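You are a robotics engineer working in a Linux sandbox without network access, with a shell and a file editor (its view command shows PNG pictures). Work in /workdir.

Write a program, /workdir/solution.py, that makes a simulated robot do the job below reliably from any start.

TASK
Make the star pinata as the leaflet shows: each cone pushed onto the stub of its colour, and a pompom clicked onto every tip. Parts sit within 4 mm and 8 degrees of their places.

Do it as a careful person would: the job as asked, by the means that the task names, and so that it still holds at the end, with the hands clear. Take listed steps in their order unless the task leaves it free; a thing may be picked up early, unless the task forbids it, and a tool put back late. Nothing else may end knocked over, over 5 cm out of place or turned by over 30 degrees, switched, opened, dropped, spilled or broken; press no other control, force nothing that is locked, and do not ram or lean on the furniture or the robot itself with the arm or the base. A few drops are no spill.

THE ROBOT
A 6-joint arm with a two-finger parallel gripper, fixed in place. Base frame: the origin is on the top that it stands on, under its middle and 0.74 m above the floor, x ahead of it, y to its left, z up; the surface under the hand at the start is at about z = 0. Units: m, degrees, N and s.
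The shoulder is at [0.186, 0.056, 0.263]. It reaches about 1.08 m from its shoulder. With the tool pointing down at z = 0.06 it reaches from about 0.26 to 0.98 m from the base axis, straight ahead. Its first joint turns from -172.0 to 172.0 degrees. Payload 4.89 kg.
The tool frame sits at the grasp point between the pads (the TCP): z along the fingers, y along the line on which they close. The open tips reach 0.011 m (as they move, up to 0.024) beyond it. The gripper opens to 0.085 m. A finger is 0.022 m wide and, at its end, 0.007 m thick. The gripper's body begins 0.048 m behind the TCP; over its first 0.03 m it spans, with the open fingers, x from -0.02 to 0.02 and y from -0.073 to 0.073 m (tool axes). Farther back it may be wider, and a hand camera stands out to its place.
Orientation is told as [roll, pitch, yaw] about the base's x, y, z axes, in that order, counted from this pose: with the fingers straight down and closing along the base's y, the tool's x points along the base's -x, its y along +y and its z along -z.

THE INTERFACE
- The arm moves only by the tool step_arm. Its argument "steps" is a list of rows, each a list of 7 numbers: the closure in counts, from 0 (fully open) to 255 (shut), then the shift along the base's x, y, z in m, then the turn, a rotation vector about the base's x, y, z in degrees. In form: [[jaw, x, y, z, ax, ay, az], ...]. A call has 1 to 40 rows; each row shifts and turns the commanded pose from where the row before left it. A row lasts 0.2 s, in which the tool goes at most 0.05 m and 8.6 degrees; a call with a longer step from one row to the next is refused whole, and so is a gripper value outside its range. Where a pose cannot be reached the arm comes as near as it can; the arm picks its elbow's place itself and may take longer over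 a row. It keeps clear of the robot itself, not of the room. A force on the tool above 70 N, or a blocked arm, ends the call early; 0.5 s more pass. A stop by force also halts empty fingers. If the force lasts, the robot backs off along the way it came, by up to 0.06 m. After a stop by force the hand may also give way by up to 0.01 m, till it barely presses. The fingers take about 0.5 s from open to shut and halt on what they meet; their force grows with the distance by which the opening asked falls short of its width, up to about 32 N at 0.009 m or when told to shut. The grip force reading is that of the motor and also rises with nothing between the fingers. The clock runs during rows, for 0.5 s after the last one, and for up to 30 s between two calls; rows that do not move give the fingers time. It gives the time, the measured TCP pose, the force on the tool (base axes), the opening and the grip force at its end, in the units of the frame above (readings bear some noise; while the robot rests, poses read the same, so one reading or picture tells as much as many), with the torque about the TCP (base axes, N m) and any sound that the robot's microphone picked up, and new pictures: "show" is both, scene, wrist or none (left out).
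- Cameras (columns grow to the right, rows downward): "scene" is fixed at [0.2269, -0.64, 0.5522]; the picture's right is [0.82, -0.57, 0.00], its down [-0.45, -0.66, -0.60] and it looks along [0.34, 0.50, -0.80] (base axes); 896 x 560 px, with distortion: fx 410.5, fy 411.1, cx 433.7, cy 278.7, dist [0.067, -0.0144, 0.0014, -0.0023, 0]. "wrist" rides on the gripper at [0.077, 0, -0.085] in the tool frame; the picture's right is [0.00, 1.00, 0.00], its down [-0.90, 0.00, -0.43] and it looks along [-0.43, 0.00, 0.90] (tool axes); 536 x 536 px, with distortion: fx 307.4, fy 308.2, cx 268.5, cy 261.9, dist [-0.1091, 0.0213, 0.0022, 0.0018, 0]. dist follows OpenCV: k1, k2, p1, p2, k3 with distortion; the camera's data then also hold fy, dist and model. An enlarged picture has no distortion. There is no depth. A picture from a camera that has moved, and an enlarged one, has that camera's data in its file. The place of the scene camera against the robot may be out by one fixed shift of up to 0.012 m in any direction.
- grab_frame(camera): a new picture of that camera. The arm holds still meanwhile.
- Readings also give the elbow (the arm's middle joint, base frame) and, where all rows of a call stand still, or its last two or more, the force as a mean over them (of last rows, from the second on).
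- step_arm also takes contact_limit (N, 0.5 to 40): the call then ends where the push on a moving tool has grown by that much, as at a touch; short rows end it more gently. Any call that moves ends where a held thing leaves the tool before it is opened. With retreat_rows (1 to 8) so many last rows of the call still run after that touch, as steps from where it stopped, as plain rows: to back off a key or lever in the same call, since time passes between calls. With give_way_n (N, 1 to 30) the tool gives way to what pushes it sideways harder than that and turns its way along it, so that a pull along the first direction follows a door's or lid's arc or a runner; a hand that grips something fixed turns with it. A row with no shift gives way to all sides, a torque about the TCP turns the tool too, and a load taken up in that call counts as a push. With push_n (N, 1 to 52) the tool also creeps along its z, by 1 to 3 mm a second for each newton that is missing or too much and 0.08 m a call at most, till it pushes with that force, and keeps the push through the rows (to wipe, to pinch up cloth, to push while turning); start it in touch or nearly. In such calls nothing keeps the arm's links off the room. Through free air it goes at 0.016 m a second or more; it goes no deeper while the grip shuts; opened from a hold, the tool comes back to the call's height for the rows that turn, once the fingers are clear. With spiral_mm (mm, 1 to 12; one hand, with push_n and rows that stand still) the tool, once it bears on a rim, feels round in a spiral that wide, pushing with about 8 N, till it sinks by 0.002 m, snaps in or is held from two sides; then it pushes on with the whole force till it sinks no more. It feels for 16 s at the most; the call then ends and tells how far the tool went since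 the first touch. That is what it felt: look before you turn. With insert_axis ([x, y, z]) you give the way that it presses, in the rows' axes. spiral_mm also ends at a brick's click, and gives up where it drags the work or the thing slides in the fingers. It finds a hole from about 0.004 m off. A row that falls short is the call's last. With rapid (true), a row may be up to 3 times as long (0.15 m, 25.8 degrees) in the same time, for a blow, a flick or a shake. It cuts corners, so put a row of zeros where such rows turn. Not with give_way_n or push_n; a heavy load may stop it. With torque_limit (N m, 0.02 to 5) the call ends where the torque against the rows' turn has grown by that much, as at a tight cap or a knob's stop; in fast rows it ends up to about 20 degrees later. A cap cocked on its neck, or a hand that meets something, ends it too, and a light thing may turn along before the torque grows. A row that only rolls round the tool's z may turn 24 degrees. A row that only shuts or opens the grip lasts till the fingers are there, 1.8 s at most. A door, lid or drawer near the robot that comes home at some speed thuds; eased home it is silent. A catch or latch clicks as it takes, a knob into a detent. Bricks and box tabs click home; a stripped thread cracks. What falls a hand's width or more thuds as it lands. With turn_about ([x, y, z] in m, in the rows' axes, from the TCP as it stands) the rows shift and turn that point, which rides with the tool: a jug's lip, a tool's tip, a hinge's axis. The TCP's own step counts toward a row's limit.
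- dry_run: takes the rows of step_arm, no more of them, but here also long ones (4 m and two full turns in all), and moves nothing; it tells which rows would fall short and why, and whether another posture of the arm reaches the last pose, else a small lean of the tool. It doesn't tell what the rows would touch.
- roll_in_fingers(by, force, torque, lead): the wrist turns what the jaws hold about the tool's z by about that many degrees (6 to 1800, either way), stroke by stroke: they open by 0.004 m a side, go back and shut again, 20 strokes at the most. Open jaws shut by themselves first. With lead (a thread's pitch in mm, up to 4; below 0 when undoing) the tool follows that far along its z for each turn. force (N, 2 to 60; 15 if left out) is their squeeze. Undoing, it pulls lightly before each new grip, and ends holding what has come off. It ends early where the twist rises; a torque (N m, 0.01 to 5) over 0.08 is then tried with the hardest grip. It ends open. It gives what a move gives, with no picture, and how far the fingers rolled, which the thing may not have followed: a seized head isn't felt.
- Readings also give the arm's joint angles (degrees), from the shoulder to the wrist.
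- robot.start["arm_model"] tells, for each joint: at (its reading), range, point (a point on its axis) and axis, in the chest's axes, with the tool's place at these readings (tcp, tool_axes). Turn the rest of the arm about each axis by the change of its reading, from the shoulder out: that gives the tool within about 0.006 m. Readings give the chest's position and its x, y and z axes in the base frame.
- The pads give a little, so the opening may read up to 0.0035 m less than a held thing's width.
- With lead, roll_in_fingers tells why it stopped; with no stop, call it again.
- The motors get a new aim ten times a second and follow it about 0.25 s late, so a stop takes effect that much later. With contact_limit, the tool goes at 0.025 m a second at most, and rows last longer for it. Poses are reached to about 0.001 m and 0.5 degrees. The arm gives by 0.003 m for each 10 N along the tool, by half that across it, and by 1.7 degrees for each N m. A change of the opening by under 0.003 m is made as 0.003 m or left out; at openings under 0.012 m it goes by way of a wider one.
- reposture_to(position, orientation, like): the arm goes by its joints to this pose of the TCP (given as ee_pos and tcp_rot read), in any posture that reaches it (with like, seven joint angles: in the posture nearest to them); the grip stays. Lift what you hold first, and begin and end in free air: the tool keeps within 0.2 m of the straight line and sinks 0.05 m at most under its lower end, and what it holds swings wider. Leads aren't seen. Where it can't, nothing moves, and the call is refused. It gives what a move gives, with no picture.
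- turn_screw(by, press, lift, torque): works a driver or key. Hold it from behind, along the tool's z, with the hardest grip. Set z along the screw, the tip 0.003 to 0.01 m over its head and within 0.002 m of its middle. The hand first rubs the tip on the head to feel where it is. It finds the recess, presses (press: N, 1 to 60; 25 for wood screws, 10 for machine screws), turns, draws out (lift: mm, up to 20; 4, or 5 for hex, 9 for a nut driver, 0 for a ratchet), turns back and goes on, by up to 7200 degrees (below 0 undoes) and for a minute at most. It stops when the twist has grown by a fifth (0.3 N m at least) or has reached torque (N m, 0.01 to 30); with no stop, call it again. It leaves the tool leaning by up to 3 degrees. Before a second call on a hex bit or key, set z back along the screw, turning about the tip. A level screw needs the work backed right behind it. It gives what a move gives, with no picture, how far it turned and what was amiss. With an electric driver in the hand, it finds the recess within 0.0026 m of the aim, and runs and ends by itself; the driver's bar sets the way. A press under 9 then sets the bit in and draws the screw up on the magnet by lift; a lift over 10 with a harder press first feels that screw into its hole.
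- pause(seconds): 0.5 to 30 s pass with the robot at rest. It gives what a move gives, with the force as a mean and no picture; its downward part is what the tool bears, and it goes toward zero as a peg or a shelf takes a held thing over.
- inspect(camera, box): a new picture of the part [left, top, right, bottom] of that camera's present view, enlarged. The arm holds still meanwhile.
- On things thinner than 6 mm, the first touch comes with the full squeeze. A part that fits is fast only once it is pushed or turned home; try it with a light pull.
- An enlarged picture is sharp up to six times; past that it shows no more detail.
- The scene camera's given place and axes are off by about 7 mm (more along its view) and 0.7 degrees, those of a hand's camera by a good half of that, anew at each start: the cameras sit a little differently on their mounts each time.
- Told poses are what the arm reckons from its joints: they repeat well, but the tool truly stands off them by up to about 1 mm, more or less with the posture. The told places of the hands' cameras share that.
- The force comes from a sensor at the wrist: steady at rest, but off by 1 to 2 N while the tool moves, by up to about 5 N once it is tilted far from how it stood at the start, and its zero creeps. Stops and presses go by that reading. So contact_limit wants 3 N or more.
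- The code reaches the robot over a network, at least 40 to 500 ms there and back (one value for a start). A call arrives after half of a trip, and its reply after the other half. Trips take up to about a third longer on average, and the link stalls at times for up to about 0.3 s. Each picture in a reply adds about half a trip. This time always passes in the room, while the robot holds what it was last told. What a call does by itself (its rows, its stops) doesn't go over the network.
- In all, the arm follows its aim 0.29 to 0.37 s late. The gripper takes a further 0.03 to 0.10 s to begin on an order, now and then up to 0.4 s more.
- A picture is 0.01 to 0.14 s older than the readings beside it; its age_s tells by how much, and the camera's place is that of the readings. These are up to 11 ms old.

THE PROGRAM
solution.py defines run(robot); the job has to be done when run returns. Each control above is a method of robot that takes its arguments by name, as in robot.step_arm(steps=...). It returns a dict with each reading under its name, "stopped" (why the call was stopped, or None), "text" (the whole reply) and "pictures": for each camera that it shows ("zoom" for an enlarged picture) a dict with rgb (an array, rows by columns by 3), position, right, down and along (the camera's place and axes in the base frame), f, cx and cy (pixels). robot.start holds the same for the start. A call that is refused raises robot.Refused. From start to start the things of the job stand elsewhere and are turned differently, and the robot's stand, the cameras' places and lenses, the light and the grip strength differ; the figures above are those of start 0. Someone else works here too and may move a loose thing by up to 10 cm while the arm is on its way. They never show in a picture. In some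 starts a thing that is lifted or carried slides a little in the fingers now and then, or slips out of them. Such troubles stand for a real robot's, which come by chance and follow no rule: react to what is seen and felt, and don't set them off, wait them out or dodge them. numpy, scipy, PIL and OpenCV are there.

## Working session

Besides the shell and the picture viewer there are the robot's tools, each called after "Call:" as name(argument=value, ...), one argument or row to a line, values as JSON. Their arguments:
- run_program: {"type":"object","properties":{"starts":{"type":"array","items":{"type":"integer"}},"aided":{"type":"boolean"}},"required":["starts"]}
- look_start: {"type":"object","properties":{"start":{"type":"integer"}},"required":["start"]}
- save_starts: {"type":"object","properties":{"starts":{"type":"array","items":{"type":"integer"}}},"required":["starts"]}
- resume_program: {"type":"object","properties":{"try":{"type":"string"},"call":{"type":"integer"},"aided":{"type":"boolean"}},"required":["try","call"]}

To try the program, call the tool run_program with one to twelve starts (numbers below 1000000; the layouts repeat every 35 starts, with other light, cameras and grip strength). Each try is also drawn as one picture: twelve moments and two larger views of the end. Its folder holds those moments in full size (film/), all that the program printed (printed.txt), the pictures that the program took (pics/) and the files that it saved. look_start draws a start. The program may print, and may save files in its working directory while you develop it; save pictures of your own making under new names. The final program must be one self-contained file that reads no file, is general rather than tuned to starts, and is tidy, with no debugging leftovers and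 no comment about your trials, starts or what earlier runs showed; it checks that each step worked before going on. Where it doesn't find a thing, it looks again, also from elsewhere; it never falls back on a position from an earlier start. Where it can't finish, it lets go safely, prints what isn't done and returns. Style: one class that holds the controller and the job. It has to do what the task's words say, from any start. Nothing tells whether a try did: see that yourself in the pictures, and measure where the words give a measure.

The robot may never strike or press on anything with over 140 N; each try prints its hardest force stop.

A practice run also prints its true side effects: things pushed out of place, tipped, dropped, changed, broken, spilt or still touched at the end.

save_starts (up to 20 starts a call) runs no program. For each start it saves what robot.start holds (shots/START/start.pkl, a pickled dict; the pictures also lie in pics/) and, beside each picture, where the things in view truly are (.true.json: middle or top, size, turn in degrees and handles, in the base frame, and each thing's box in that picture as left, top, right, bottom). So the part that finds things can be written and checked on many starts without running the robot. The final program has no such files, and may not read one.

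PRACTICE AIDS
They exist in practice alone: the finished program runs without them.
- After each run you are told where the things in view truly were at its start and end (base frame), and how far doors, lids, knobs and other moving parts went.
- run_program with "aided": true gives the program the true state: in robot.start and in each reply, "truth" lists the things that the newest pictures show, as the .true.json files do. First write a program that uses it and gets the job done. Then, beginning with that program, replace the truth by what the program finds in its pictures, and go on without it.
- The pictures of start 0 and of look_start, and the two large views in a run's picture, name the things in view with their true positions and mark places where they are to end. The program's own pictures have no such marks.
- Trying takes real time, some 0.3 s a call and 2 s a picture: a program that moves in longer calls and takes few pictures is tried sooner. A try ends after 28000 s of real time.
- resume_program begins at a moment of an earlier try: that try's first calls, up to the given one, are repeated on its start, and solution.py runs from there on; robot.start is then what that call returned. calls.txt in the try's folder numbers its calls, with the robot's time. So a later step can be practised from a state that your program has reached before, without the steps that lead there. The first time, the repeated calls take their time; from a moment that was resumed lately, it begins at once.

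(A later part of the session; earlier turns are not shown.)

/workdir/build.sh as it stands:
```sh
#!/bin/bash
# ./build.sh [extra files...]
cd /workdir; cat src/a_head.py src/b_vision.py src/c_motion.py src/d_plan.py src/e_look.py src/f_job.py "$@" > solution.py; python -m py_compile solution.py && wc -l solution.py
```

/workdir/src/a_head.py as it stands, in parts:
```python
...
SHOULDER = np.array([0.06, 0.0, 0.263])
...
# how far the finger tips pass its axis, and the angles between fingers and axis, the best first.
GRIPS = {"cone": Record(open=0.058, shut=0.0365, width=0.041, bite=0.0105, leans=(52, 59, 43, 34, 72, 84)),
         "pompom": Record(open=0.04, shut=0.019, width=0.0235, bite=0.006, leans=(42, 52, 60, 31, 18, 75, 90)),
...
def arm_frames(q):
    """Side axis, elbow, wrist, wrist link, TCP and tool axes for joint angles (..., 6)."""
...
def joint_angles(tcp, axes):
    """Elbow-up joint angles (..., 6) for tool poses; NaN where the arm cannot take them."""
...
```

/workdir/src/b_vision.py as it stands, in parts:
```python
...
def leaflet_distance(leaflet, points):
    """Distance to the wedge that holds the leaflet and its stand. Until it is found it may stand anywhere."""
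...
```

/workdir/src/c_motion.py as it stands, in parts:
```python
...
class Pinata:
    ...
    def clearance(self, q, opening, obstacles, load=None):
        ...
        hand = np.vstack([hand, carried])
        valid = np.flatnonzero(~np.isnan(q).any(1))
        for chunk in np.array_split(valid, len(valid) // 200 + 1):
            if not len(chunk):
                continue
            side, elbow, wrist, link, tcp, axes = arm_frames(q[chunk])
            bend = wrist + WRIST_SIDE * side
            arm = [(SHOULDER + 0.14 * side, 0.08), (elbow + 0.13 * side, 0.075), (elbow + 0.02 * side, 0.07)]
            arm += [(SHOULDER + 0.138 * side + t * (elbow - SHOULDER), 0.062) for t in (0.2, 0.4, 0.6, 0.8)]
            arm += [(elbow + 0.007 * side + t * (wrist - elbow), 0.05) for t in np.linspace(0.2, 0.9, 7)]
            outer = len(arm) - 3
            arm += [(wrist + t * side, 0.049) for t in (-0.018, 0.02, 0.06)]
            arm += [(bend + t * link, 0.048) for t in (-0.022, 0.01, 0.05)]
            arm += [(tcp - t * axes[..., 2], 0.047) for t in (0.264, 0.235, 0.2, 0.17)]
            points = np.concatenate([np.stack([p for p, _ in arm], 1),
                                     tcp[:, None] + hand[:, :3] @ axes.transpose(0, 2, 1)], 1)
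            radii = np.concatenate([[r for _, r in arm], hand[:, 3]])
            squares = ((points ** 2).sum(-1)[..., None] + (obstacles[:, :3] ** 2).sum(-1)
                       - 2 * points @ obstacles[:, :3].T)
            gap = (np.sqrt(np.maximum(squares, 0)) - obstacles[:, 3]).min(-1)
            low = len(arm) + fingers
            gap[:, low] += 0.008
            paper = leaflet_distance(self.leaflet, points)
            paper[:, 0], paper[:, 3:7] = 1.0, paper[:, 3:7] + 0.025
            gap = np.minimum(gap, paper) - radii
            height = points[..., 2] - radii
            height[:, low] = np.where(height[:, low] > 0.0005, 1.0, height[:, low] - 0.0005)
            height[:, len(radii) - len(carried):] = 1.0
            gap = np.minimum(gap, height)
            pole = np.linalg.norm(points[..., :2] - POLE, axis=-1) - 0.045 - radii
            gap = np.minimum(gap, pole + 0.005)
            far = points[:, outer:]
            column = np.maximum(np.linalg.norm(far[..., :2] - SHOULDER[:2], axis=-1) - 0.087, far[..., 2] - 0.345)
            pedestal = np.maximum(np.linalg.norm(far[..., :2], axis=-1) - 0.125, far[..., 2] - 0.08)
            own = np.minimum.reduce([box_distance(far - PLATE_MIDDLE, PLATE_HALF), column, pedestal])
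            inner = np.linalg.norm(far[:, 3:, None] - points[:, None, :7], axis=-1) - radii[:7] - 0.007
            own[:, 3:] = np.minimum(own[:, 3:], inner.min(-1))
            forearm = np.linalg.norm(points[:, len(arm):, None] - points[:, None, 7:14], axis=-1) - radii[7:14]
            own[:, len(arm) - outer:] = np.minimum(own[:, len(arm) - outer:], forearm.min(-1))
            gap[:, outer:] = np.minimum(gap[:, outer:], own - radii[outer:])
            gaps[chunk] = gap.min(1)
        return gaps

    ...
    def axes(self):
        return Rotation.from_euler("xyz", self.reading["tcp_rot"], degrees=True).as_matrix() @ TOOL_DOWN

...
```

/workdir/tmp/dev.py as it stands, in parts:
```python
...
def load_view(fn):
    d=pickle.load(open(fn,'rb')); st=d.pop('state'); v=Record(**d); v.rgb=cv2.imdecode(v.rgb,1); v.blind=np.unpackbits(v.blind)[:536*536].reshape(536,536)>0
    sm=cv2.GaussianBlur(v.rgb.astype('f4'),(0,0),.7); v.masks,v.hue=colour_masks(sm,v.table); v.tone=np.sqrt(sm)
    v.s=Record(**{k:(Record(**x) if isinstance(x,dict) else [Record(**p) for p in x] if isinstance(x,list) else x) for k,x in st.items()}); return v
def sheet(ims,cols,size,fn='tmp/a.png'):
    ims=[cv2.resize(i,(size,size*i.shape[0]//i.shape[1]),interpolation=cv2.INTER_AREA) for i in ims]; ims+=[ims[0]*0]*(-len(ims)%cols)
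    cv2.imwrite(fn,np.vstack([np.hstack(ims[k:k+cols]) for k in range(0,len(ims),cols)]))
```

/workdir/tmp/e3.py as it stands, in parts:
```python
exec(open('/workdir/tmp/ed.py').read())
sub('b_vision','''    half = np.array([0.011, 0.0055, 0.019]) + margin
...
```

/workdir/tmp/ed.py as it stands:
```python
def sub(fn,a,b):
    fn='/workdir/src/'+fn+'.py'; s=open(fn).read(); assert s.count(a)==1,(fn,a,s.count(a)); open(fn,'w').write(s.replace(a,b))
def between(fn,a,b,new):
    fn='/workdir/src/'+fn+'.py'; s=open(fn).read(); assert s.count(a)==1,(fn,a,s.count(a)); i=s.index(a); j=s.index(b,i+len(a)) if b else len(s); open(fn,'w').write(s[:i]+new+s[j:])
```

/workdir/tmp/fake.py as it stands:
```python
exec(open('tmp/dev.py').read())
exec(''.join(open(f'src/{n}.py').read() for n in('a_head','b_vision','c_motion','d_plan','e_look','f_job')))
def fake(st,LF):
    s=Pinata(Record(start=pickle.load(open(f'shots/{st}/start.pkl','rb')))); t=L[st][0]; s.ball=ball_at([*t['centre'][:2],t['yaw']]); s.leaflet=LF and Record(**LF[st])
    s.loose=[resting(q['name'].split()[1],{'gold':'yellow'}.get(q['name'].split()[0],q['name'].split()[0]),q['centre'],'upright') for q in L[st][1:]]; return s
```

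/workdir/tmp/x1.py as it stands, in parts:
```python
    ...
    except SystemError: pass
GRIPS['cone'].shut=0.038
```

```bash
cd /workdir && python - <<'E'
exec(open('tmp/fake.py').read())
ims=[cv2.imread(f'shots/{k}/pics/000_scene.png') for k in range(0,35,1)][:24]
sheet(ims,4,400)
E
```

```text
(no output)
```

View /workdir/tmp/a.png

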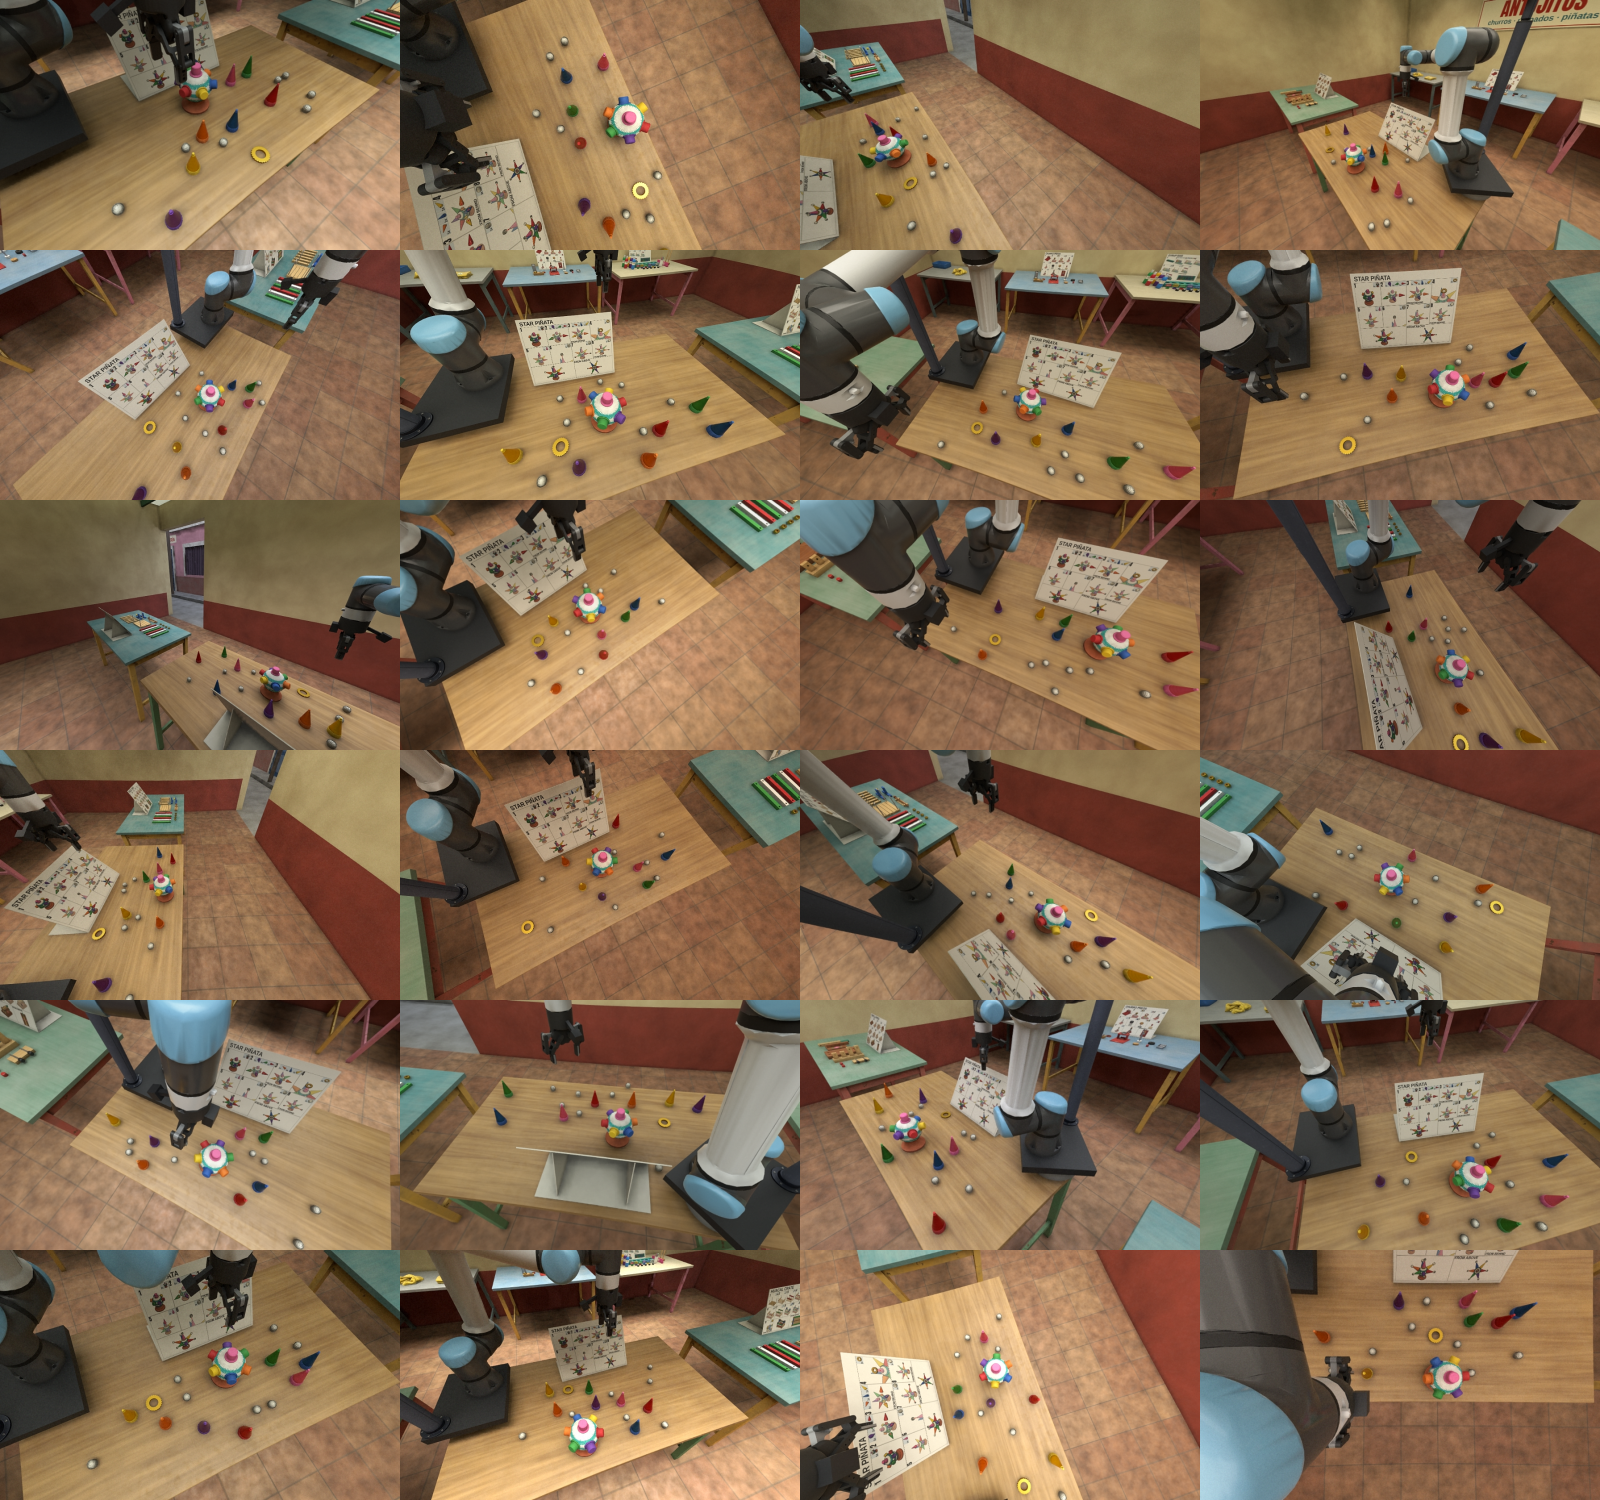

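```bash
cd /workdir && sed -n 72,80p runs/026_start42/log.txt | cut -c1-150; python - <<'E'
exec(open('tmp/fake.py').read())
for n in (74,77):
    v=load_view('runs/026_start42/v%03d.pkl'%n); tcp,axes=v.tool; lf=v.s.leaflet
    print(n,tcp,lf)
    for back in (0,0.03,0.045,0.06):
        q=joint_angles(tcp+back*axes[:,2],axes); side,elbow,wrist,link,_,_=arm_frames(q)
        t=np.linspace(0,1,11); P=SHOULDER+0.138*side+t[:,None]*(elbow-SHOULDER)
        print(q.round(0),(leaflet_distance(lf,P)+0.008).round(3), (leaflet_distance(lf,elbow+0.13*side)+0.008).round(3))
E
cat tmp/stop_early.py; grep -h "leaflet" runs/026_start42/log.txt | head; tail -5 runs/026_start42/printed.txt | cut -c1-600
```

```text
[522] ---- call 373 fitted 5 clicked 0
[527] look_at_ball -> (71, [587.6, -377.2], 177.9, 10)
[532] pick ('cone', 'blue', 'upright', [1012.6, -299.0], 34)
[536]   refit 73 [-1.4, 0.7] share 0.76 upright 0
[542] CUT stopped in row 1: the arm was blocked (upper arm on something outside); the commanded pose is now the measured one ['wrist_force: [-0.1, -1.
[542] SETBACK the hand was stopped on its way in ['fetch:1590', 'g:1677', 'pick:1296', 'settle:877']
[544] ---- call 391 fitted 5 clicked 0
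[552] look_at_ball -> (75, [587.8, -377.3], 177.9, 10)
[557] pick ('cone', 'blue', 'upright', [1013.2, -299.1], 34)
74 [ 0.561  -0.3323  0.436 ] namespace(foot=array([ 0.5677, -0.1383,  0.    ]), bearing=np.float64(352.53436490971785), share=0.6586826347305389, score=np.float32(72.50356))
[ -45.    5.   91.  111.   94. -165.] [0.229 0.232 0.241 0.257 0.278 0.304 0.333 0.365 0.399 0.435 0.471] 0.473
[ -45.    7.   93.  116.   94. -166.] [0.228 0.23  0.238 0.253 0.274 0.3   0.329 0.361 0.395 0.43  0.466] 0.468
[ -45.    8.   95.  118.   94. -166.] [0.228 0.229 0.237 0.252 0.272 0.298 0.327 0.358 0.392 0.427 0.464] 0.466
[ -45.    9.   96.  120.   94. -166.] [0.228 0.229 0.236 0.25  0.27  0.295 0.324 0.355 0.389 0.424 0.461] 0.463
77 [ 0.9823 -0.2737  0.0767] namespace(foot=array([ 0.5677, -0.1383,  0.    ]), bearing=np.float64(352.53436490971785), share=0.6586826347305389, score=np.float32(72.50356))
[ -22.   70.   48.  151.  100. -165.] [0.279 0.242 0.205 0.17  0.139 0.115 0.103 0.109 0.124 0.141 0.157] 0.16
[ -22.   75.   42.  150.  100. -165.] [0.278 0.239 0.201 0.164 0.129 0.099 0.083 0.086 0.099 0.113 0.128] 0.131
[ -23.   77.   38.  149.  100. -166.] [0.278 0.238 0.199 0.161 0.124 0.092 0.072 0.074 0.086 0.099 0.112] 0.116
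[ -23.   80.   34.  147.  100. -166.] [0.277 0.237 0.197 0.158 0.119 0.085 0.06  0.061 0.072 0.084 0.096] 0.1
def _adv(s):
    s.find_room(); s.calibrate(); s.look_at_ball(); return False
Pinata.advance=_adv
[12]   leaflet [1, 2, 3] [561.4, -141.5] 352.3 share 0.63 score 62 d 0.315
[38]   leaflet [4, 5, 6, 7, 8] [564.9, -144.6] -7.5 share 0.67 score 88 d 0.317
[38]   leaflet [4, 5, 6, 7, 8] [564.9, -144.6] -7.5 share 0.67 score 88 d 0.317
[45]   leaflet [9, 10] [567.7, -138.3] 352.5 share 0.66 score 73 d 0.321
[45] find_room -> ('leaflet', array([ 0.568, -0.138]), 353, 15, [])
Not finished, as there is no room for the hand. Not done: pompom on blue, pompom on orange
fitted 13 clicked 5 setbacks 13 pics 556 cpu 154
```

```bash
cd /workdir && python - <<'E'
exec(open('tmp/fake.py').read())
for n in (73,):
    v=load_view('runs/026_start42/v%03d.pkl'%n); tcp,axes=v.tool; lf=v.s.leaflet
    print(n,tcp,lf)
    for back in (0,0.03,0.045,0.06):
        q=joint_angles(tcp+back*axes[:,2],axes); side,elbow,wrist,link,_,_=arm_frames(q)
        t=np.linspace(0,1,11); P=SHOULDER+0.138*side+t[:,None]*(elbow-SHOULDER)
        print(q.round(0),(leaflet_distance(lf,P)+0.008).round(3), (leaflet_distance(lf,elbow+0.13*side)+0.008).round(3))
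E
```

```text
73 [ 0.9813 -0.2734  0.0771] namespace(foot=array([ 0.5677, -0.1383,  0.    ]), bearing=np.float64(352.53436490971785), share=0.6586826347305389, score=np.float32(72.50356))
[ -22.   70.   48.  151.  100. -165.] [0.279 0.242 0.205 0.171 0.139 0.115 0.104 0.109 0.125 0.142 0.158] 0.161
[ -22.   75.   42.  149.  100. -165.] [0.278 0.239 0.201 0.164 0.129 0.1   0.083 0.087 0.1   0.114 0.129] 0.132
[ -22.   77.   39.  148.  100. -165.] [0.278 0.238 0.199 0.161 0.124 0.092 0.072 0.075 0.087 0.1   0.113] 0.117
[ -23.   80.   35.  147.  100. -165.] [0.277 0.237 0.198 0.158 0.12  0.085 0.061 0.062 0.073 0.085 0.097] 0.101
```

```bash
cd /workdir && python - <<'E'
exec(open('/workdir/tmp/ed.py').read())
sub('a_head','shut=0.0365','shut=0.038')
sub('c_motion','''            arm += [(SHOULDER + 0.138 * side + t * (elbow - SHOULDER), 0.062) for t in (0.2, 0.4, 0.6, 0.8)]
''','''            arm += [(SHOULDER + 0.138 * side + t * (elbow - SHOULDER), 0.062) for t in np.linspace(0.2, 0.9, 8)]
            upper = len(arm)
''')
sub('c_motion','''            paper[:, 0], paper[:, 3:7] = 1.0, paper[:, 3:7] + 0.025
''','''            paper[:, 0], paper[:, 3:5] = 1.0, paper[:, 3:5] + (0.025, 0.012)
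''')
sub('c_motion','''            inner = np.linalg.norm(far[:, 3:, None] - points[:, None, :7], axis=-1) - radii[:7] - 0.007
''','''            inner = np.linalg.norm(far[:, 3:, None] - points[:, None, :upper], axis=-1) - radii[:upper] - 0.007
''')
sub('c_motion','''            forearm = np.linalg.norm(points[:, len(arm):, None] - points[:, None, 7:14], axis=-1) - radii[7:14]
''','''            forearm = (np.linalg.norm(points[:, len(arm):, None] - points[:, None, upper:upper + 7], axis=-1)
                       - radii[upper:upper + 7])
''')
E
./build.sh src/z_debug.py tmp/stop_early.py
```

```text
1734 solution.py
```

Call:
run_program(
  starts=[12,13,14,15,16,17,18,19,20,22,23],
  aided=true,
)

```text
start 12: the program ran to its end; ended at 115 s after 68 calls; force stops 0; side effects: none; picture: runs/029_start12/film.png
truly, at the start (base frame, m): pinata ball middle [0.559, -0.486, 0.092], turned 105.0 degrees; red cone middle [0.881, -0.514, 0.05], turned 137.0 degrees; yellow cone middle [0.429, -0.289, 0.05], turned -112.0 degrees; blue cone middle [0.969, -0.396, 0.05], turned 149.0 degrees; orange cone middle [0.366, -0.479, 0.05], turned 178.0 degrees; green cone middle [0.695, -0.34, 0.05], turned 35.0 degrees; purple cone middle [0.136, -0.296, 0.05], turned 29.0 degrees; pink cone middle [0.776, -0.423, 0.05], turned -77.0 degrees; gold rosette middle [0.341, -0.177, 0.005], turned 92.0 degrees; white pompom middle [0.262, -0.451, 0.013], turned -60.0 degrees; white pompom middle [0.358, -0.299, 0.013], turned 26.0 degrees; white pompom middle [0.087, -0.407, 0.013], turned 170.0 degrees; white pompom middle [0.412, -0.354, 0.013], turned 70.0 degrees; white pompom middle [0.602, -0.217, 0.013], turned -2.0 degrees; white pompom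 middle [0.702, -0.258, 0.013], turned 38.0 degrees; white pompom middle [0.655, -0.206, 0.013], turned 78.0 degrees
truly, at the end (base frame, m): pinata ball middle [0.559, -0.486, 0.092], turned 105.0 degrees; red cone middle [0.881, -0.514, 0.05], turned 137.0 degrees; yellow cone middle [0.429, -0.289, 0.05], turned -112.0 degrees; blue cone middle [0.969, -0.396, 0.05], turned 149.0 degrees; orange cone middle [0.366, -0.479, 0.05], turned 178.0 degrees; green cone middle [0.695, -0.34, 0.05], turned 35.0 degrees; purple cone middle [0.136, -0.296, 0.05], turned 29.0 degrees; pink cone middle [0.776, -0.423, 0.05], turned -77.0 degrees; gold rosette middle [0.341, -0.177, 0.005], turned 92.0 degrees; white pompom middle [0.262, -0.451, 0.013], turned -60.0 degrees; white pompom middle [0.358, -0.299, 0.013], turned 26.0 degrees; white pompom middle [0.087, -0.407, 0.013], turned 170.0 degrees; white pompom middle [0.412, -0.354, 0.013], turned 70.0 degrees; white pompom middle [0.602, -0.217, 0.013], turned -2.0 degrees; white pompom middle [0.702, -0.258, 0.013], turned 38.0 degrees; white pompom middle [0.655, -0.206, 0.013], turned 78.0 degrees
fitted 0 clicked 0 setbacks 0 pics 23 cpu 10

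start 13: the program ran to its end; ended at 126 s after 79 calls; force stops 0; side effects: none; picture: runs/029_start13/film.png
truly, at the start (base frame, m): pinata ball middle [0.547, -0.31, 0.092], turned 97.0 degrees; red cone middle [0.751, -0.103, 0.05], turned -14.0 degrees; yellow cone middle [0.411, -0.363, 0.05], turned 100.0 degrees; blue cone middle [0.903, -0.407, 0.05], turned -61.0 degrees; orange cone middle [0.384, -0.198, 0.05], turned -109.0 degrees; green cone middle [0.726, -0.501, 0.05], turned 59.0 degrees; purple cone middle [0.483, -0.454, 0.05], turned -79.0 degrees; pink cone middle [0.728, -0.397, 0.05], turned -178.0 degrees; gold rosette middle [0.093, -0.425, 0.005], turned 104.0 degrees; white pompom middle [0.189, -0.486, 0.013], turned 11.0 degrees; white pompom middle [0.237, -0.232, 0.013], turned -93.0 degrees; white pompom middle [0.518, -0.531, 0.013], turned -47.0 degrees; white pompom middle [0.956, -0.285, 0.013], turned -164.0 degrees; white pompom middle [0.791, -0.493, 0.013], turned 114.0 degrees; white pompom middle [0.658, -0.261, 0.013], turned -172.0 degrees; white pompom middle [0.79, -0.395, 0.013], turned -89.0 degrees
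truly, at the end (base frame, m): pinata ball middle [0.547, -0.31, 0.092], turned 97.0 degrees; red cone middle [0.751, -0.103, 0.05], turned -14.0 degrees; yellow cone middle [0.411, -0.363, 0.05], turned 100.0 degrees; blue cone middle [0.903, -0.407, 0.05], turned -61.0 degrees; orange cone middle [0.384, -0.198, 0.05], turned -109.0 degrees; green cone middle [0.726, -0.501, 0.05], turned 59.0 degrees; purple cone middle [0.483, -0.454, 0.05], turned -79.0 degrees; pink cone middle [0.728, -0.397, 0.05], turned -178.0 degrees; gold rosette middle [0.093, -0.425, 0.005], turned 104.0 degrees; white pompom middle [0.189, -0.486, 0.013], turned 11.0 degrees; white pompom middle [0.237, -0.232, 0.013], turned -93.0 degrees; white pompom middle [0.518, -0.531, 0.013], turned -47.0 degrees; white pompom middle [0.956, -0.285, 0.013], turned -164.0 degrees; white pompom middle [0.791, -0.493, 0.013], turned 114.0 degrees; white pompom middle [0.658, -0.261, 0.013], turned -172.0 degrees; white pompom middle [0.79, -0.395, 0.013], turned -89.0 degrees
fitted 0 clicked 0 setbacks 0 pics 23 cpu 11

start 14: the program ran to its end; ended at 107 s after 68 calls; force stops 0; side effects: none; picture: runs/029_start14/film.png
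truly, at the start (base frame, m): pinata ball middle [0.361, -0.578, 0.092], turned 157.0 degrees; red cone middle [0.226, -0.396, 0.05], turned 105.0 degrees; yellow cone middle [0.39, -0.93, 0.05], turned -5.0 degrees; blue cone middle [0.41, -0.318, 0.05], turned -133.0 degrees; orange cone middle [0.35, -0.732, 0.05], turned -108.0 degrees; green cone middle [0.494, -0.27, 0.05], turned -20.0 degrees; purple cone middle [0.443, -0.808, 0.05], turned -128.0 degrees; pink cone middle [0.198, -0.482, 0.05], turned -75.0 degrees; gold rosette middle [0.539, -0.74, 0.005], turned -43.0 degrees; white pompom middle [0.28, -0.723, 0.013], turned -61.0 degrees; white pompom middle [0.229, -0.88, 0.013], turned 30.0 degrees; white pompom middle [0.362, -0.844, 0.013], turned -156.0 degrees; white pompom middle [0.287, -0.266, 0.013], turned 12.0 degrees; white pompom middle [0.446, -0.446, 0.013], turned 15.0 degrees; white pompom middle [0.236, -0.192, 0.013], turned 32.0 degrees; white pompom middle [0.341, -0.383, 0.013], turned -129.0 degrees
truly, at the end (base frame, m): pinata ball middle [0.361, -0.578, 0.092], turned 157.0 degrees; red cone middle [0.226, -0.396, 0.05], turned 105.0 degrees; yellow cone middle [0.39, -0.93, 0.05], turned -5.0 degrees; blue cone middle [0.41, -0.318, 0.05], turned -133.0 degrees; orange cone middle [0.35, -0.732, 0.05], turned -108.0 degrees; green cone middle [0.494, -0.27, 0.05], turned -20.0 degrees; purple cone middle [0.443, -0.808, 0.05], turned -128.0 degrees; pink cone middle [0.198, -0.482, 0.05], turned -75.0 degrees; gold rosette middle [0.539, -0.74, 0.005], turned -43.0 degrees; white pompom middle [0.28, -0.723, 0.013], turned -61.0 degrees; white pompom middle [0.362, -0.844, 0.013], turned -156.0 degrees; white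 pompom middle [0.287, -0.266, 0.013], turned 12.0 degrees; white pompom middle [0.446, -0.446, 0.013], turned 15.0 degrees; white pompom middle [0.236, -0.192, 0.013], turned 32.0 degrees; white pompom middle [0.341, -0.383, 0.013], turned -129.0 degrees; leaflet middle [0.042, -0.587, 0.133], turned 86.0 degrees
fitted 0 clicked 0 setbacks 0 pics 23 cpu 11

start 15: the program ran to its end; ended at 112 s after 68 calls; force stops 0; side effects: none; picture: runs/029_start15/film.png
truly, at the start (base frame, m): pinata ball middle [0.373, -0.41, 0.092], turned 114.0 degrees; red cone middle [0.182, -0.247, 0.05], turned 165.0 degrees; yellow cone middle [0.227, -0.732, 0.05], turned 15.0 degrees; blue cone middle [0.492, 0.041, 0.05], turned -58.0 degrees; orange cone middle [0.538, -0.802, 0.05], turned 39.0 degrees; green cone middle [0.222, -0.507, 0.05], turned 131.0 degrees; purple cone middle [0.348, -0.708, 0.05], turned -135.0 degrees; pink cone middle [0.548, -0.44, 0.05], turned -176.0 degrees; gold rosette middle [0.488, -0.887, 0.005], turned 125.0 degrees; white pompom middle [0.467, -0.805, 0.013], turned -168.0 degrees; white pompom middle [0.346, -0.545, 0.013], turned -25.0 degrees; white pompom middle [0.494, -0.59, 0.013], turned -90.0 degrees; white pompom middle [0.416, -0.153, 0.013], turned 46.0 degrees; white pompom middle [0.168, -0.11, 0.013], turned -165.0 degrees; white pompom middle [0.407, -0.084, 0.013], turned 135.0 degrees; white pompom middle [0.476, -0.166, 0.013], turned 173.0 degrees
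truly, at the end (base frame, m): pinata ball middle [0.373, -0.41, 0.092], turned 114.0 degrees; red cone middle [0.182, -0.247, 0.05], turned 165.0 degrees; yellow cone middle [0.227, -0.732, 0.05], turned 15.0 degrees; blue cone middle [0.492, 0.041, 0.05], turned -58.0 degrees; orange cone middle [0.538, -0.802, 0.05], turned 39.0 degrees; green cone middle [0.222, -0.507, 0.05], turned 131.0 degrees; purple cone middle [0.348, -0.708, 0.05], turned -135.0 degrees; pink cone middle [0.548, -0.44, 0.05], turned -176.0 degrees; gold rosette middle [0.488, -0.887, 0.005], turned 125.0 degrees; white pompom middle [0.467, -0.805, 0.013], turned -168.0 degrees; white pompom middle [0.346, -0.545, 0.013], turned -25.0 degrees; white pompom middle [0.494, -0.59, 0.013], turned -90.0 degrees; white pompom middle [0.416, -0.153, 0.013], turned 46.0 degrees; white pompom middle [0.168, -0.11, 0.013], turned -165.0 degrees; white pompom middle [0.407, -0.084, 0.013], turned 135.0 degrees; white pompom middle [0.476, -0.166, 0.013], turned 173.0 degrees
fitted 0 clicked 0 setbacks 0 pics 23 cpu 11

start 16: the program ran to its end; ended at 109 s after 68 calls; force stops 0; side effects: none; picture: runs/029_start16/film.png
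truly, at the start (base frame, m): pinata ball middle [0.415, -0.338, 0.092], turned 149.0 degrees; red cone middle [0.574, -0.418, 0.05], turned 93.0 degrees; yellow cone middle [-0.084, -0.368, 0.05], turned 59.0 degrees; blue cone middle [0.627, -0.339, 0.05], turned 79.0 degrees; orange cone middle [0.154, -0.479, 0.05], turned -121.0 degrees; green cone middle [0.59, -0.123, 0.05], turned 59.0 degrees; purple cone middle [0.141, -0.372, 0.05], turned -26.0 degrees; pink cone middle [0.485, -0.159, 0.05], turned -169.0 degrees; gold rosette middle [0.313, -0.136, 0.005], turned 56.0 degrees; white pompom middle [0.264, -0.401, 0.013], turned 68.0 degrees; white pompom middle [0.041, -0.417, 0.013], turned -102.0 degrees; white pompom middle [0.066, -0.462, 0.013], turned 77.0 degrees; white pompom middle [0.565, -0.217, 0.013], turned 115.0 degrees; white pompom middle [0.802, -0.454, 0.013], turned 3.0 degrees; white pompom middle [0.621, -0.226, 0.013], turned 57.0 degrees; white pompom middle [0.841, -0.316, 0.013], turned 51.0 degrees
truly, at the end (base frame, m): pinata ball middle [0.415, -0.338, 0.092], turned 149.0 degrees; red cone middle [0.574, -0.418, 0.05], turned 93.0 degrees; yellow cone middle [-0.084, -0.368, 0.05], turned 59.0 degrees; blue cone middle [0.627, -0.339, 0.05], turned 79.0 degrees; orange cone middle [0.154, -0.479, 0.05], turned -121.0 degrees; green cone middle [0.59, -0.123, 0.05], turned 59.0 degrees; purple cone middle [0.141, -0.372, 0.05], turned -26.0 degrees; pink cone middle [0.485, -0.159, 0.05], turned -169.0 degrees; gold rosette middle [0.313, -0.136, 0.005], turned 56.0 degrees; white pompom middle [0.264, -0.401, 0.013], turned 68.0 degrees; white pompom middle [0.041, -0.417, 0.013], turned -102.0 degrees; white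 pompom middle [0.066, -0.462, 0.013], turned 77.0 degrees; white pompom middle [0.565, -0.217, 0.013], turned 115.0 degrees; white pompom middle [0.802, -0.454, 0.013], turned 3.0 degrees; white pompom middle [0.621, -0.226, 0.013], turned 57.0 degrees; white pompom middle [0.841, -0.316, 0.013], turned 51.0 degrees
fitted 0 clicked 0 setbacks 0 pics 23 cpu 11

start 17: the program ran to its end; ended at 125 s after 79 calls; force stops 0; side effects: none; picture: runs/029_start17/film.png
truly, at the start (base frame, m): pinata ball middle [0.414, 0.103, 0.092], turned 56.0 degrees; red cone middle [0.653, 0.052, 0.05], turned 24.0 degrees; yellow cone middle [0.417, -0.263, 0.05], turned 155.0 degrees; blue cone middle [0.83, 0.49, 0.05], turned 150.0 degrees; orange cone middle [0.529, -0.099, 0.05], turned -46.0 degrees; green cone middle [1.008, 0.39, 0.05], turned -159.0 degrees; purple cone middle [0.304, -0.339, 0.05], turned 141.0 degrees; pink cone middle [0.669, 0.236, 0.05], turned -156.0 degrees; gold rosette middle [0.345, -0.139, 0.005], turned -33.0 degrees; white pompom middle [0.654, -0.19, 0.013], turned -150.0 degrees; white pompom middle [0.65, -0.067, 0.013], turned -53.0 degrees; white pompom middle [0.199, 0.073, 0.013], turned -79.0 degrees; white pompom middle [0.898, 0.171, 0.013], turned -131.0 degrees; white pompom middle [0.745, 0.201, 0.013], turned 132.0 degrees; white pompom middle [0.772, 0.081, 0.013], turned 3.0 degrees; white pompom middle [0.643, 0.16, 0.013], turned 48.0 degrees
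truly, at the end (base frame, m): pinata ball middle [0.414, 0.103, 0.092], turned 56.0 degrees; red cone middle [0.653, 0.052, 0.05], turned 24.0 degrees; yellow cone middle [0.417, -0.263, 0.05], turned 155.0 degrees; blue cone middle [0.83, 0.49, 0.05], turned 150.0 degrees; orange cone middle [0.529, -0.099, 0.05], turned -46.0 degrees; green cone middle [1.008, 0.39, 0.05], turned -159.0 degrees; purple cone middle [0.304, -0.339, 0.05], turned 141.0 degrees; pink cone middle [0.669, 0.236, 0.05], turned -156.0 degrees; gold rosette middle [0.345, -0.139, 0.005], turned -33.0 degrees; white pompom middle [0.654, -0.19, 0.013], turned -150.0 degrees; white pompom middle [0.65, -0.067, 0.013], turned -53.0 degrees; white pompom middle [0.199, 0.073, 0.013], turned -79.0 degrees; white pompom middle [0.898, 0.171, 0.013], turned -131.0 degrees; white pompom middle [0.745, 0.201, 0.013], turned 132.0 degrees; white pompom middle [0.772, 0.081, 0.013], turned 3.0 degrees; white pompom middle [0.643, 0.16, 0.013], turned 48.0 degrees
fitted 0 clicked 0 setbacks 0 pics 24 cpu 12

start 18: the program ran to its end; ended at 108 s after 68 calls; force stops 0; side effects: none; picture: runs/029_start18/film.png
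truly, at the start (base frame, m): pinata ball middle [0.665, -0.063, 0.092], turned 132.0 degrees; red cone middle [0.431, 0.319, 0.05], turned -42.0 degrees; yellow cone middle [0.964, -0.322, 0.05], turned -142.0 degrees; blue cone middle [0.506, 0.065, 0.05], turned 150.0 degrees; orange cone middle [0.99, -0.498, 0.05], turned 95.0 degrees; green cone middle [0.74, 0.036, 0.05], turned 42.0 degrees; purple cone middle [0.748, -0.448, 0.05], turned -34.0 degrees; pink cone middle [0.457, -0.024, 0.05], turned 107.0 degrees; gold rosette middle [0.57, -0.311, 0.005], turned -54.0 degrees; white pompom middle [0.738, -0.38, 0.013], turned -145.0 degrees; white pompom middle [0.766, -0.297, 0.013], turned 60.0 degrees; white pompom middle [0.868, -0.163, 0.013], turned 2.0 degrees; white pompom middle [0.433, -0.146, 0.013], turned 152.0 degrees; white pompom middle [0.353, 0.177, 0.013], turned -176.0 degrees; white pompom middle [0.495, 0.145, 0.013], turned 105.0 degrees; white pompom middle [0.38, -0.117, 0.013], turned -169.0 degrees
truly, at the end (base frame, m): pinata ball middle [0.665, -0.063, 0.092], turned 132.0 degrees; red cone middle [0.431, 0.319, 0.05], turned -42.0 degrees; yellow cone middle [0.964, -0.322, 0.05], turned -142.0 degrees; blue cone middle [0.506, 0.065, 0.05], turned 150.0 degrees; orange cone middle [0.99, -0.498, 0.05], turned 95.0 degrees; green cone middle [0.74, 0.036, 0.05], turned 42.0 degrees; purple cone middle [0.748, -0.448, 0.05], turned -34.0 degrees; pink cone middle [0.457, -0.024, 0.05], turned 107.0 degrees; gold rosette middle [0.57, -0.311, 0.005], turned -54.0 degrees; white pompom middle [0.738, -0.38, 0.013], turned -145.0 degrees; white pompom middle [0.766, -0.297, 0.013], turned 60.0 degrees; white pompom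 middle [0.868, -0.163, 0.013], turned 2.0 degrees; white pompom middle [0.433, -0.146, 0.013], turned 152.0 degrees; white pompom middle [0.353, 0.177, 0.013], turned -176.0 degrees; white pompom middle [0.495, 0.145, 0.013], turned 105.0 degrees; white pompom middle [0.38, -0.117, 0.013], turned -169.0 degrees
fitted 0 clicked 0 setbacks 0 pics 23 cpu 11

start 19: the program ran to its end; ended at 268 s after 137 calls; force stops 0; side effects: none; picture: runs/029_start19/film.png
truly, at the start (base frame, m): pinata ball middle [0.565, -0.366, 0.092], turned -54.0 degrees; red cone middle [0.733, -0.314, 0.05], turned 71.0 degrees; yellow cone middle [0.128, -0.438, 0.05], turned 55.0 degrees; blue cone middle [0.995, -0.366, 0.05], turned -103.0 degrees; orange cone middle [0.357, -0.451, 0.05], turned 7.0 degrees; green cone middle [0.64, -0.532, 0.05], turned 1.0 degrees; purple cone middle [0.217, -0.281, 0.05], turned -139.0 degrees; pink cone middle [0.857, -0.497, 0.05], turned 84.0 degrees; gold rosette middle [0.387, -0.2, 0.005], turned 34.0 degrees; white pompom middle [0.328, -0.308, 0.013], turned -14.0 degrees; white pompom middle [0.474, -0.538, 0.013], turned 106.0 degrees; white pompom middle [0.536, -0.506, 0.013], turned -127.0 degrees; white pompom middle [0.836, -0.178, 0.013], turned -134.0 degrees; white pompom middle [0.766, -0.562, 0.013], turned -116.0 degrees; white pompom middle [0.724, -0.218, 0.013], turned -59.0 degrees; white pompom middle [0.757, -0.413, 0.013], turned -92.0 degrees
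truly, at the end (base frame, m): pinata ball middle [0.565, -0.366, 0.092], turned -54.0 degrees; red cone middle [0.733, -0.314, 0.05], turned 71.0 degrees; yellow cone middle [0.128, -0.438, 0.05], turned 55.0 degrees; blue cone middle [0.995, -0.366, 0.05], turned -103.0 degrees; orange cone middle [0.357, -0.451, 0.05], turned 7.0 degrees; green cone middle [0.64, -0.532, 0.05], turned 1.0 degrees; purple cone middle [0.217, -0.281, 0.05], turned -139.0 degrees; pink cone middle [0.857, -0.497, 0.05], turned 84.0 degrees; gold rosette middle [0.387, -0.2, 0.005], turned 34.0 degrees; white pompom middle [0.328, -0.308, 0.013], turned -14.0 degrees; white pompom middle [0.474, -0.538, 0.013], turned 106.0 degrees; white pompom middle [0.536, -0.506, 0.013], turned -127.0 degrees; white pompom middle [0.836, -0.178, 0.013], turned -134.0 degrees; white pompom middle [0.766, -0.562, 0.013], turned -116.0 degrees; white pompom middle [0.724, -0.218, 0.013], turned -59.0 degrees; white pompom middle [0.757, -0.413, 0.013], turned -92.0 degrees
fitted 0 clicked 0 setbacks 3 pics 46 cpu 54

start 20: the program ran to its end; ended at 189 s after 121 calls; force stops 0; side effects: none; picture: runs/029_start20/film.png
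truly, at the start (base frame, m): pinata ball middle [0.628, -0.261, 0.092], turned 128.0 degrees; red cone middle [0.587, -0.478, 0.05], turned -82.0 degrees; yellow cone middle [0.254, -0.266, 0.05], turned 107.0 degrees; blue cone middle [0.934, -0.35, 0.05], turned 164.0 degrees; orange cone middle [0.354, -0.339, 0.05], turned 117.0 degrees; green cone middle [0.82, -0.284, 0.05], turned -70.0 degrees; purple cone middle [0.469, -0.407, 0.05], turned 151.0 degrees; pink cone middle [0.86, -0.391, 0.05], turned 96.0 degrees; gold rosette middle [0.341, -0.252, 0.005], turned -2.0 degrees; white pompom middle [0.458, -0.285, 0.013], turned 171.0 degrees; white pompom middle [0.454, -0.206, 0.013], turned 100.0 degrees; white pompom middle [0.104, -0.36, 0.013], turned -39.0 degrees; white pompom middle [0.665, -0.428, 0.013], turned -113.0 degrees; white pompom middle [0.914, -0.158, 0.013], turned -133.0 degrees; white pompom middle [0.951, -0.27, 0.013], turned 28.0 degrees; white pompom middle [0.724, -0.434, 0.013], turned 49.0 degrees
truly, at the end (base frame, m): pinata ball middle [0.628, -0.261, 0.092], turned 128.0 degrees; red cone middle [0.587, -0.478, 0.05], turned -82.0 degrees; yellow cone middle [0.254, -0.266, 0.05], turned 107.0 degrees; blue cone middle [0.934, -0.35, 0.05], turned 164.0 degrees; orange cone middle [0.354, -0.339, 0.05], turned 117.0 degrees; green cone middle [0.82, -0.284, 0.05], turned -70.0 degrees; purple cone middle [0.469, -0.407, 0.05], turned 151.0 degrees; pink cone middle [0.86, -0.391, 0.05], turned 96.0 degrees; gold rosette middle [0.341, -0.252, 0.005], turned -2.0 degrees; white pompom middle [0.458, -0.285, 0.013], turned 171.0 degrees; white pompom middle [0.454, -0.206, 0.013], turned 100.0 degrees; white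 pompom middle [0.104, -0.36, 0.013], turned -39.0 degrees; white pompom middle [0.665, -0.428, 0.013], turned -113.0 degrees; white pompom middle [0.914, -0.158, 0.013], turned -133.0 degrees; white pompom middle [0.951, -0.27, 0.013], turned 28.0 degrees; white pompom middle [0.724, -0.434, 0.013], turned 49.0 degrees
fitted 0 clicked 0 setbacks 1 pics 41 cpu 21

start 22: the program ran to its end; ended at 110 s after 60 calls; force stops 0; side effects: none; picture: runs/029_start22/film.png
truly, at the start (base frame, m): pinata ball middle [0.258, 0.618, 0.092], turned -171.0 degrees; red cone middle [0.397, 0.445, 0.05], turned 111.0 degrees; yellow cone middle [0.389, 0.177, 0.05], turned -51.0 degrees; blue cone middle [0.032, 0.486, 0.05], turned 73.0 degrees; orange cone middle [0.081, 0.253, 0.05], turned -158.0 degrees; green cone middle [0.055, 0.604, 0.05], turned -120.0 degrees; purple cone middle [0.193, 0.491, 0.05], turned -66.0 degrees; pink cone middle [0.258, 0.817, 0.05], turned -159.0 degrees; gold rosette middle [0.227, 0.115, 0.005], turned 31.0 degrees; white pompom middle [0.369, 0.039, 0.013], turned -54.0 degrees; white pompom middle [0.252, 0.335, 0.013], turned -42.0 degrees; white pompom middle [0.133, 0.459, 0.013], turned -61.0 degrees; white pompom middle [0.37, 0.91, 0.013], turned 99.0 degrees; white pompom middle [0.309, 0.74, 0.013], turned 133.0 degrees; white pompom middle [0.1, 0.774, 0.013], turned -137.0 degrees; white pompom middle [0.177, 0.849, 0.013], turned 53.0 degrees
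truly, at the end (base frame, m): pinata ball middle [0.258, 0.618, 0.092], turned -171.0 degrees; red cone middle [0.397, 0.445, 0.05], turned 111.0 degrees; yellow cone middle [0.389, 0.177, 0.05], turned -51.0 degrees; blue cone middle [0.032, 0.486, 0.05], turned 73.0 degrees; orange cone middle [0.081, 0.253, 0.05], turned -158.0 degrees; green cone middle [0.055, 0.604, 0.05], turned -120.0 degrees; purple cone middle [0.193, 0.491, 0.05], turned -66.0 degrees; pink cone middle [0.258, 0.817, 0.05], turned -159.0 degrees; gold rosette middle [0.227, 0.115, 0.005], turned 31.0 degrees; white pompom middle [0.369, 0.039, 0.013], turned -54.0 degrees; white pompom middle [0.252, 0.335, 0.013], turned -42.0 degrees; white pompom middle [0.133, 0.459, 0.013], turned -61.0 degrees; white pompom middle [0.37, 0.91, 0.013], turned 99.0 degrees; white pompom middle [0.309, 0.74, 0.013], turned 133.0 degrees; white pompom middle [0.1, 0.774, 0.013], turned -137.0 degrees; white pompom middle [0.177, 0.849, 0.013], turned 53.0 degrees
fitted 0 clicked 0 setbacks 1 pics 20 cpu 11

start 23: the program ran to its end; ended at 124 s after 68 calls; force stops 0; side effects: none; picture: runs/029_start23/film.png
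truly, at the start (base frame, m): pinata ball middle [0.59, -0.503, 0.092], turned 4.0 degrees; red cone middle [0.825, -0.29, 0.05], turned 11.0 degrees; yellow cone middle [0.314, -0.489, 0.05], turned -130.0 degrees; blue cone middle [0.899, -0.251, 0.05], turned 116.0 degrees; orange cone middle [0.15, -0.35, 0.05], turned 96.0 degrees; green cone middle [0.718, -0.283, 0.05], turned 85.0 degrees; purple cone middle [0.437, -0.215, 0.05], turned 133.0 degrees; pink cone middle [0.697, -0.209, 0.05], turned 76.0 degrees; gold rosette middle [0.583, -0.337, 0.005], turned 51.0 degrees; white pompom middle [0.336, -0.403, 0.013], turned 57.0 degrees; white pompom middle [0.184, -0.477, 0.013], turned -156.0 degrees; white pompom middle [0.489, -0.305, 0.013], turned -120.0 degrees; white pompom middle [0.546, -0.207, 0.013], turned 146.0 degrees; white pompom middle [0.666, -0.374, 0.013], turned 136.0 degrees; white pompom middle [0.902, -0.417, 0.013], turned 31.0 degrees; white pompom middle [0.721, -0.485, 0.013], turned -175.0 degrees
truly, at the end (base frame, m): pinata ball middle [0.59, -0.503, 0.092], turned 4.0 degrees; red cone middle [0.825, -0.29, 0.05], turned 11.0 degrees; yellow cone middle [0.314, -0.489, 0.05], turned -130.0 degrees; blue cone middle [0.899, -0.251, 0.05], turned 116.0 degrees; orange cone middle [0.15, -0.35, 0.05], turned 96.0 degrees; green cone middle [0.718, -0.283, 0.05], turned 85.0 degrees; purple cone middle [0.437, -0.215, 0.05], turned 133.0 degrees; pink cone middle [0.697, -0.209, 0.05], turned 76.0 degrees; gold rosette middle [0.583, -0.337, 0.005], turned 51.0 degrees; white pompom middle [0.336, -0.403, 0.013], turned 57.0 degrees; white pompom middle [0.489, -0.305, 0.013], turned -120.0 degrees; white pompom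 middle [0.546, -0.207, 0.013], turned 146.0 degrees; white pompom middle [0.666, -0.374, 0.013], turned 136.0 degrees; white pompom middle [0.902, -0.417, 0.013], turned 31.0 degrees; white pompom middle [0.721, -0.485, 0.013], turned -175.0 degrees
fitted 0 clicked 0 setbacks 0 pics 23 cpu 11
```

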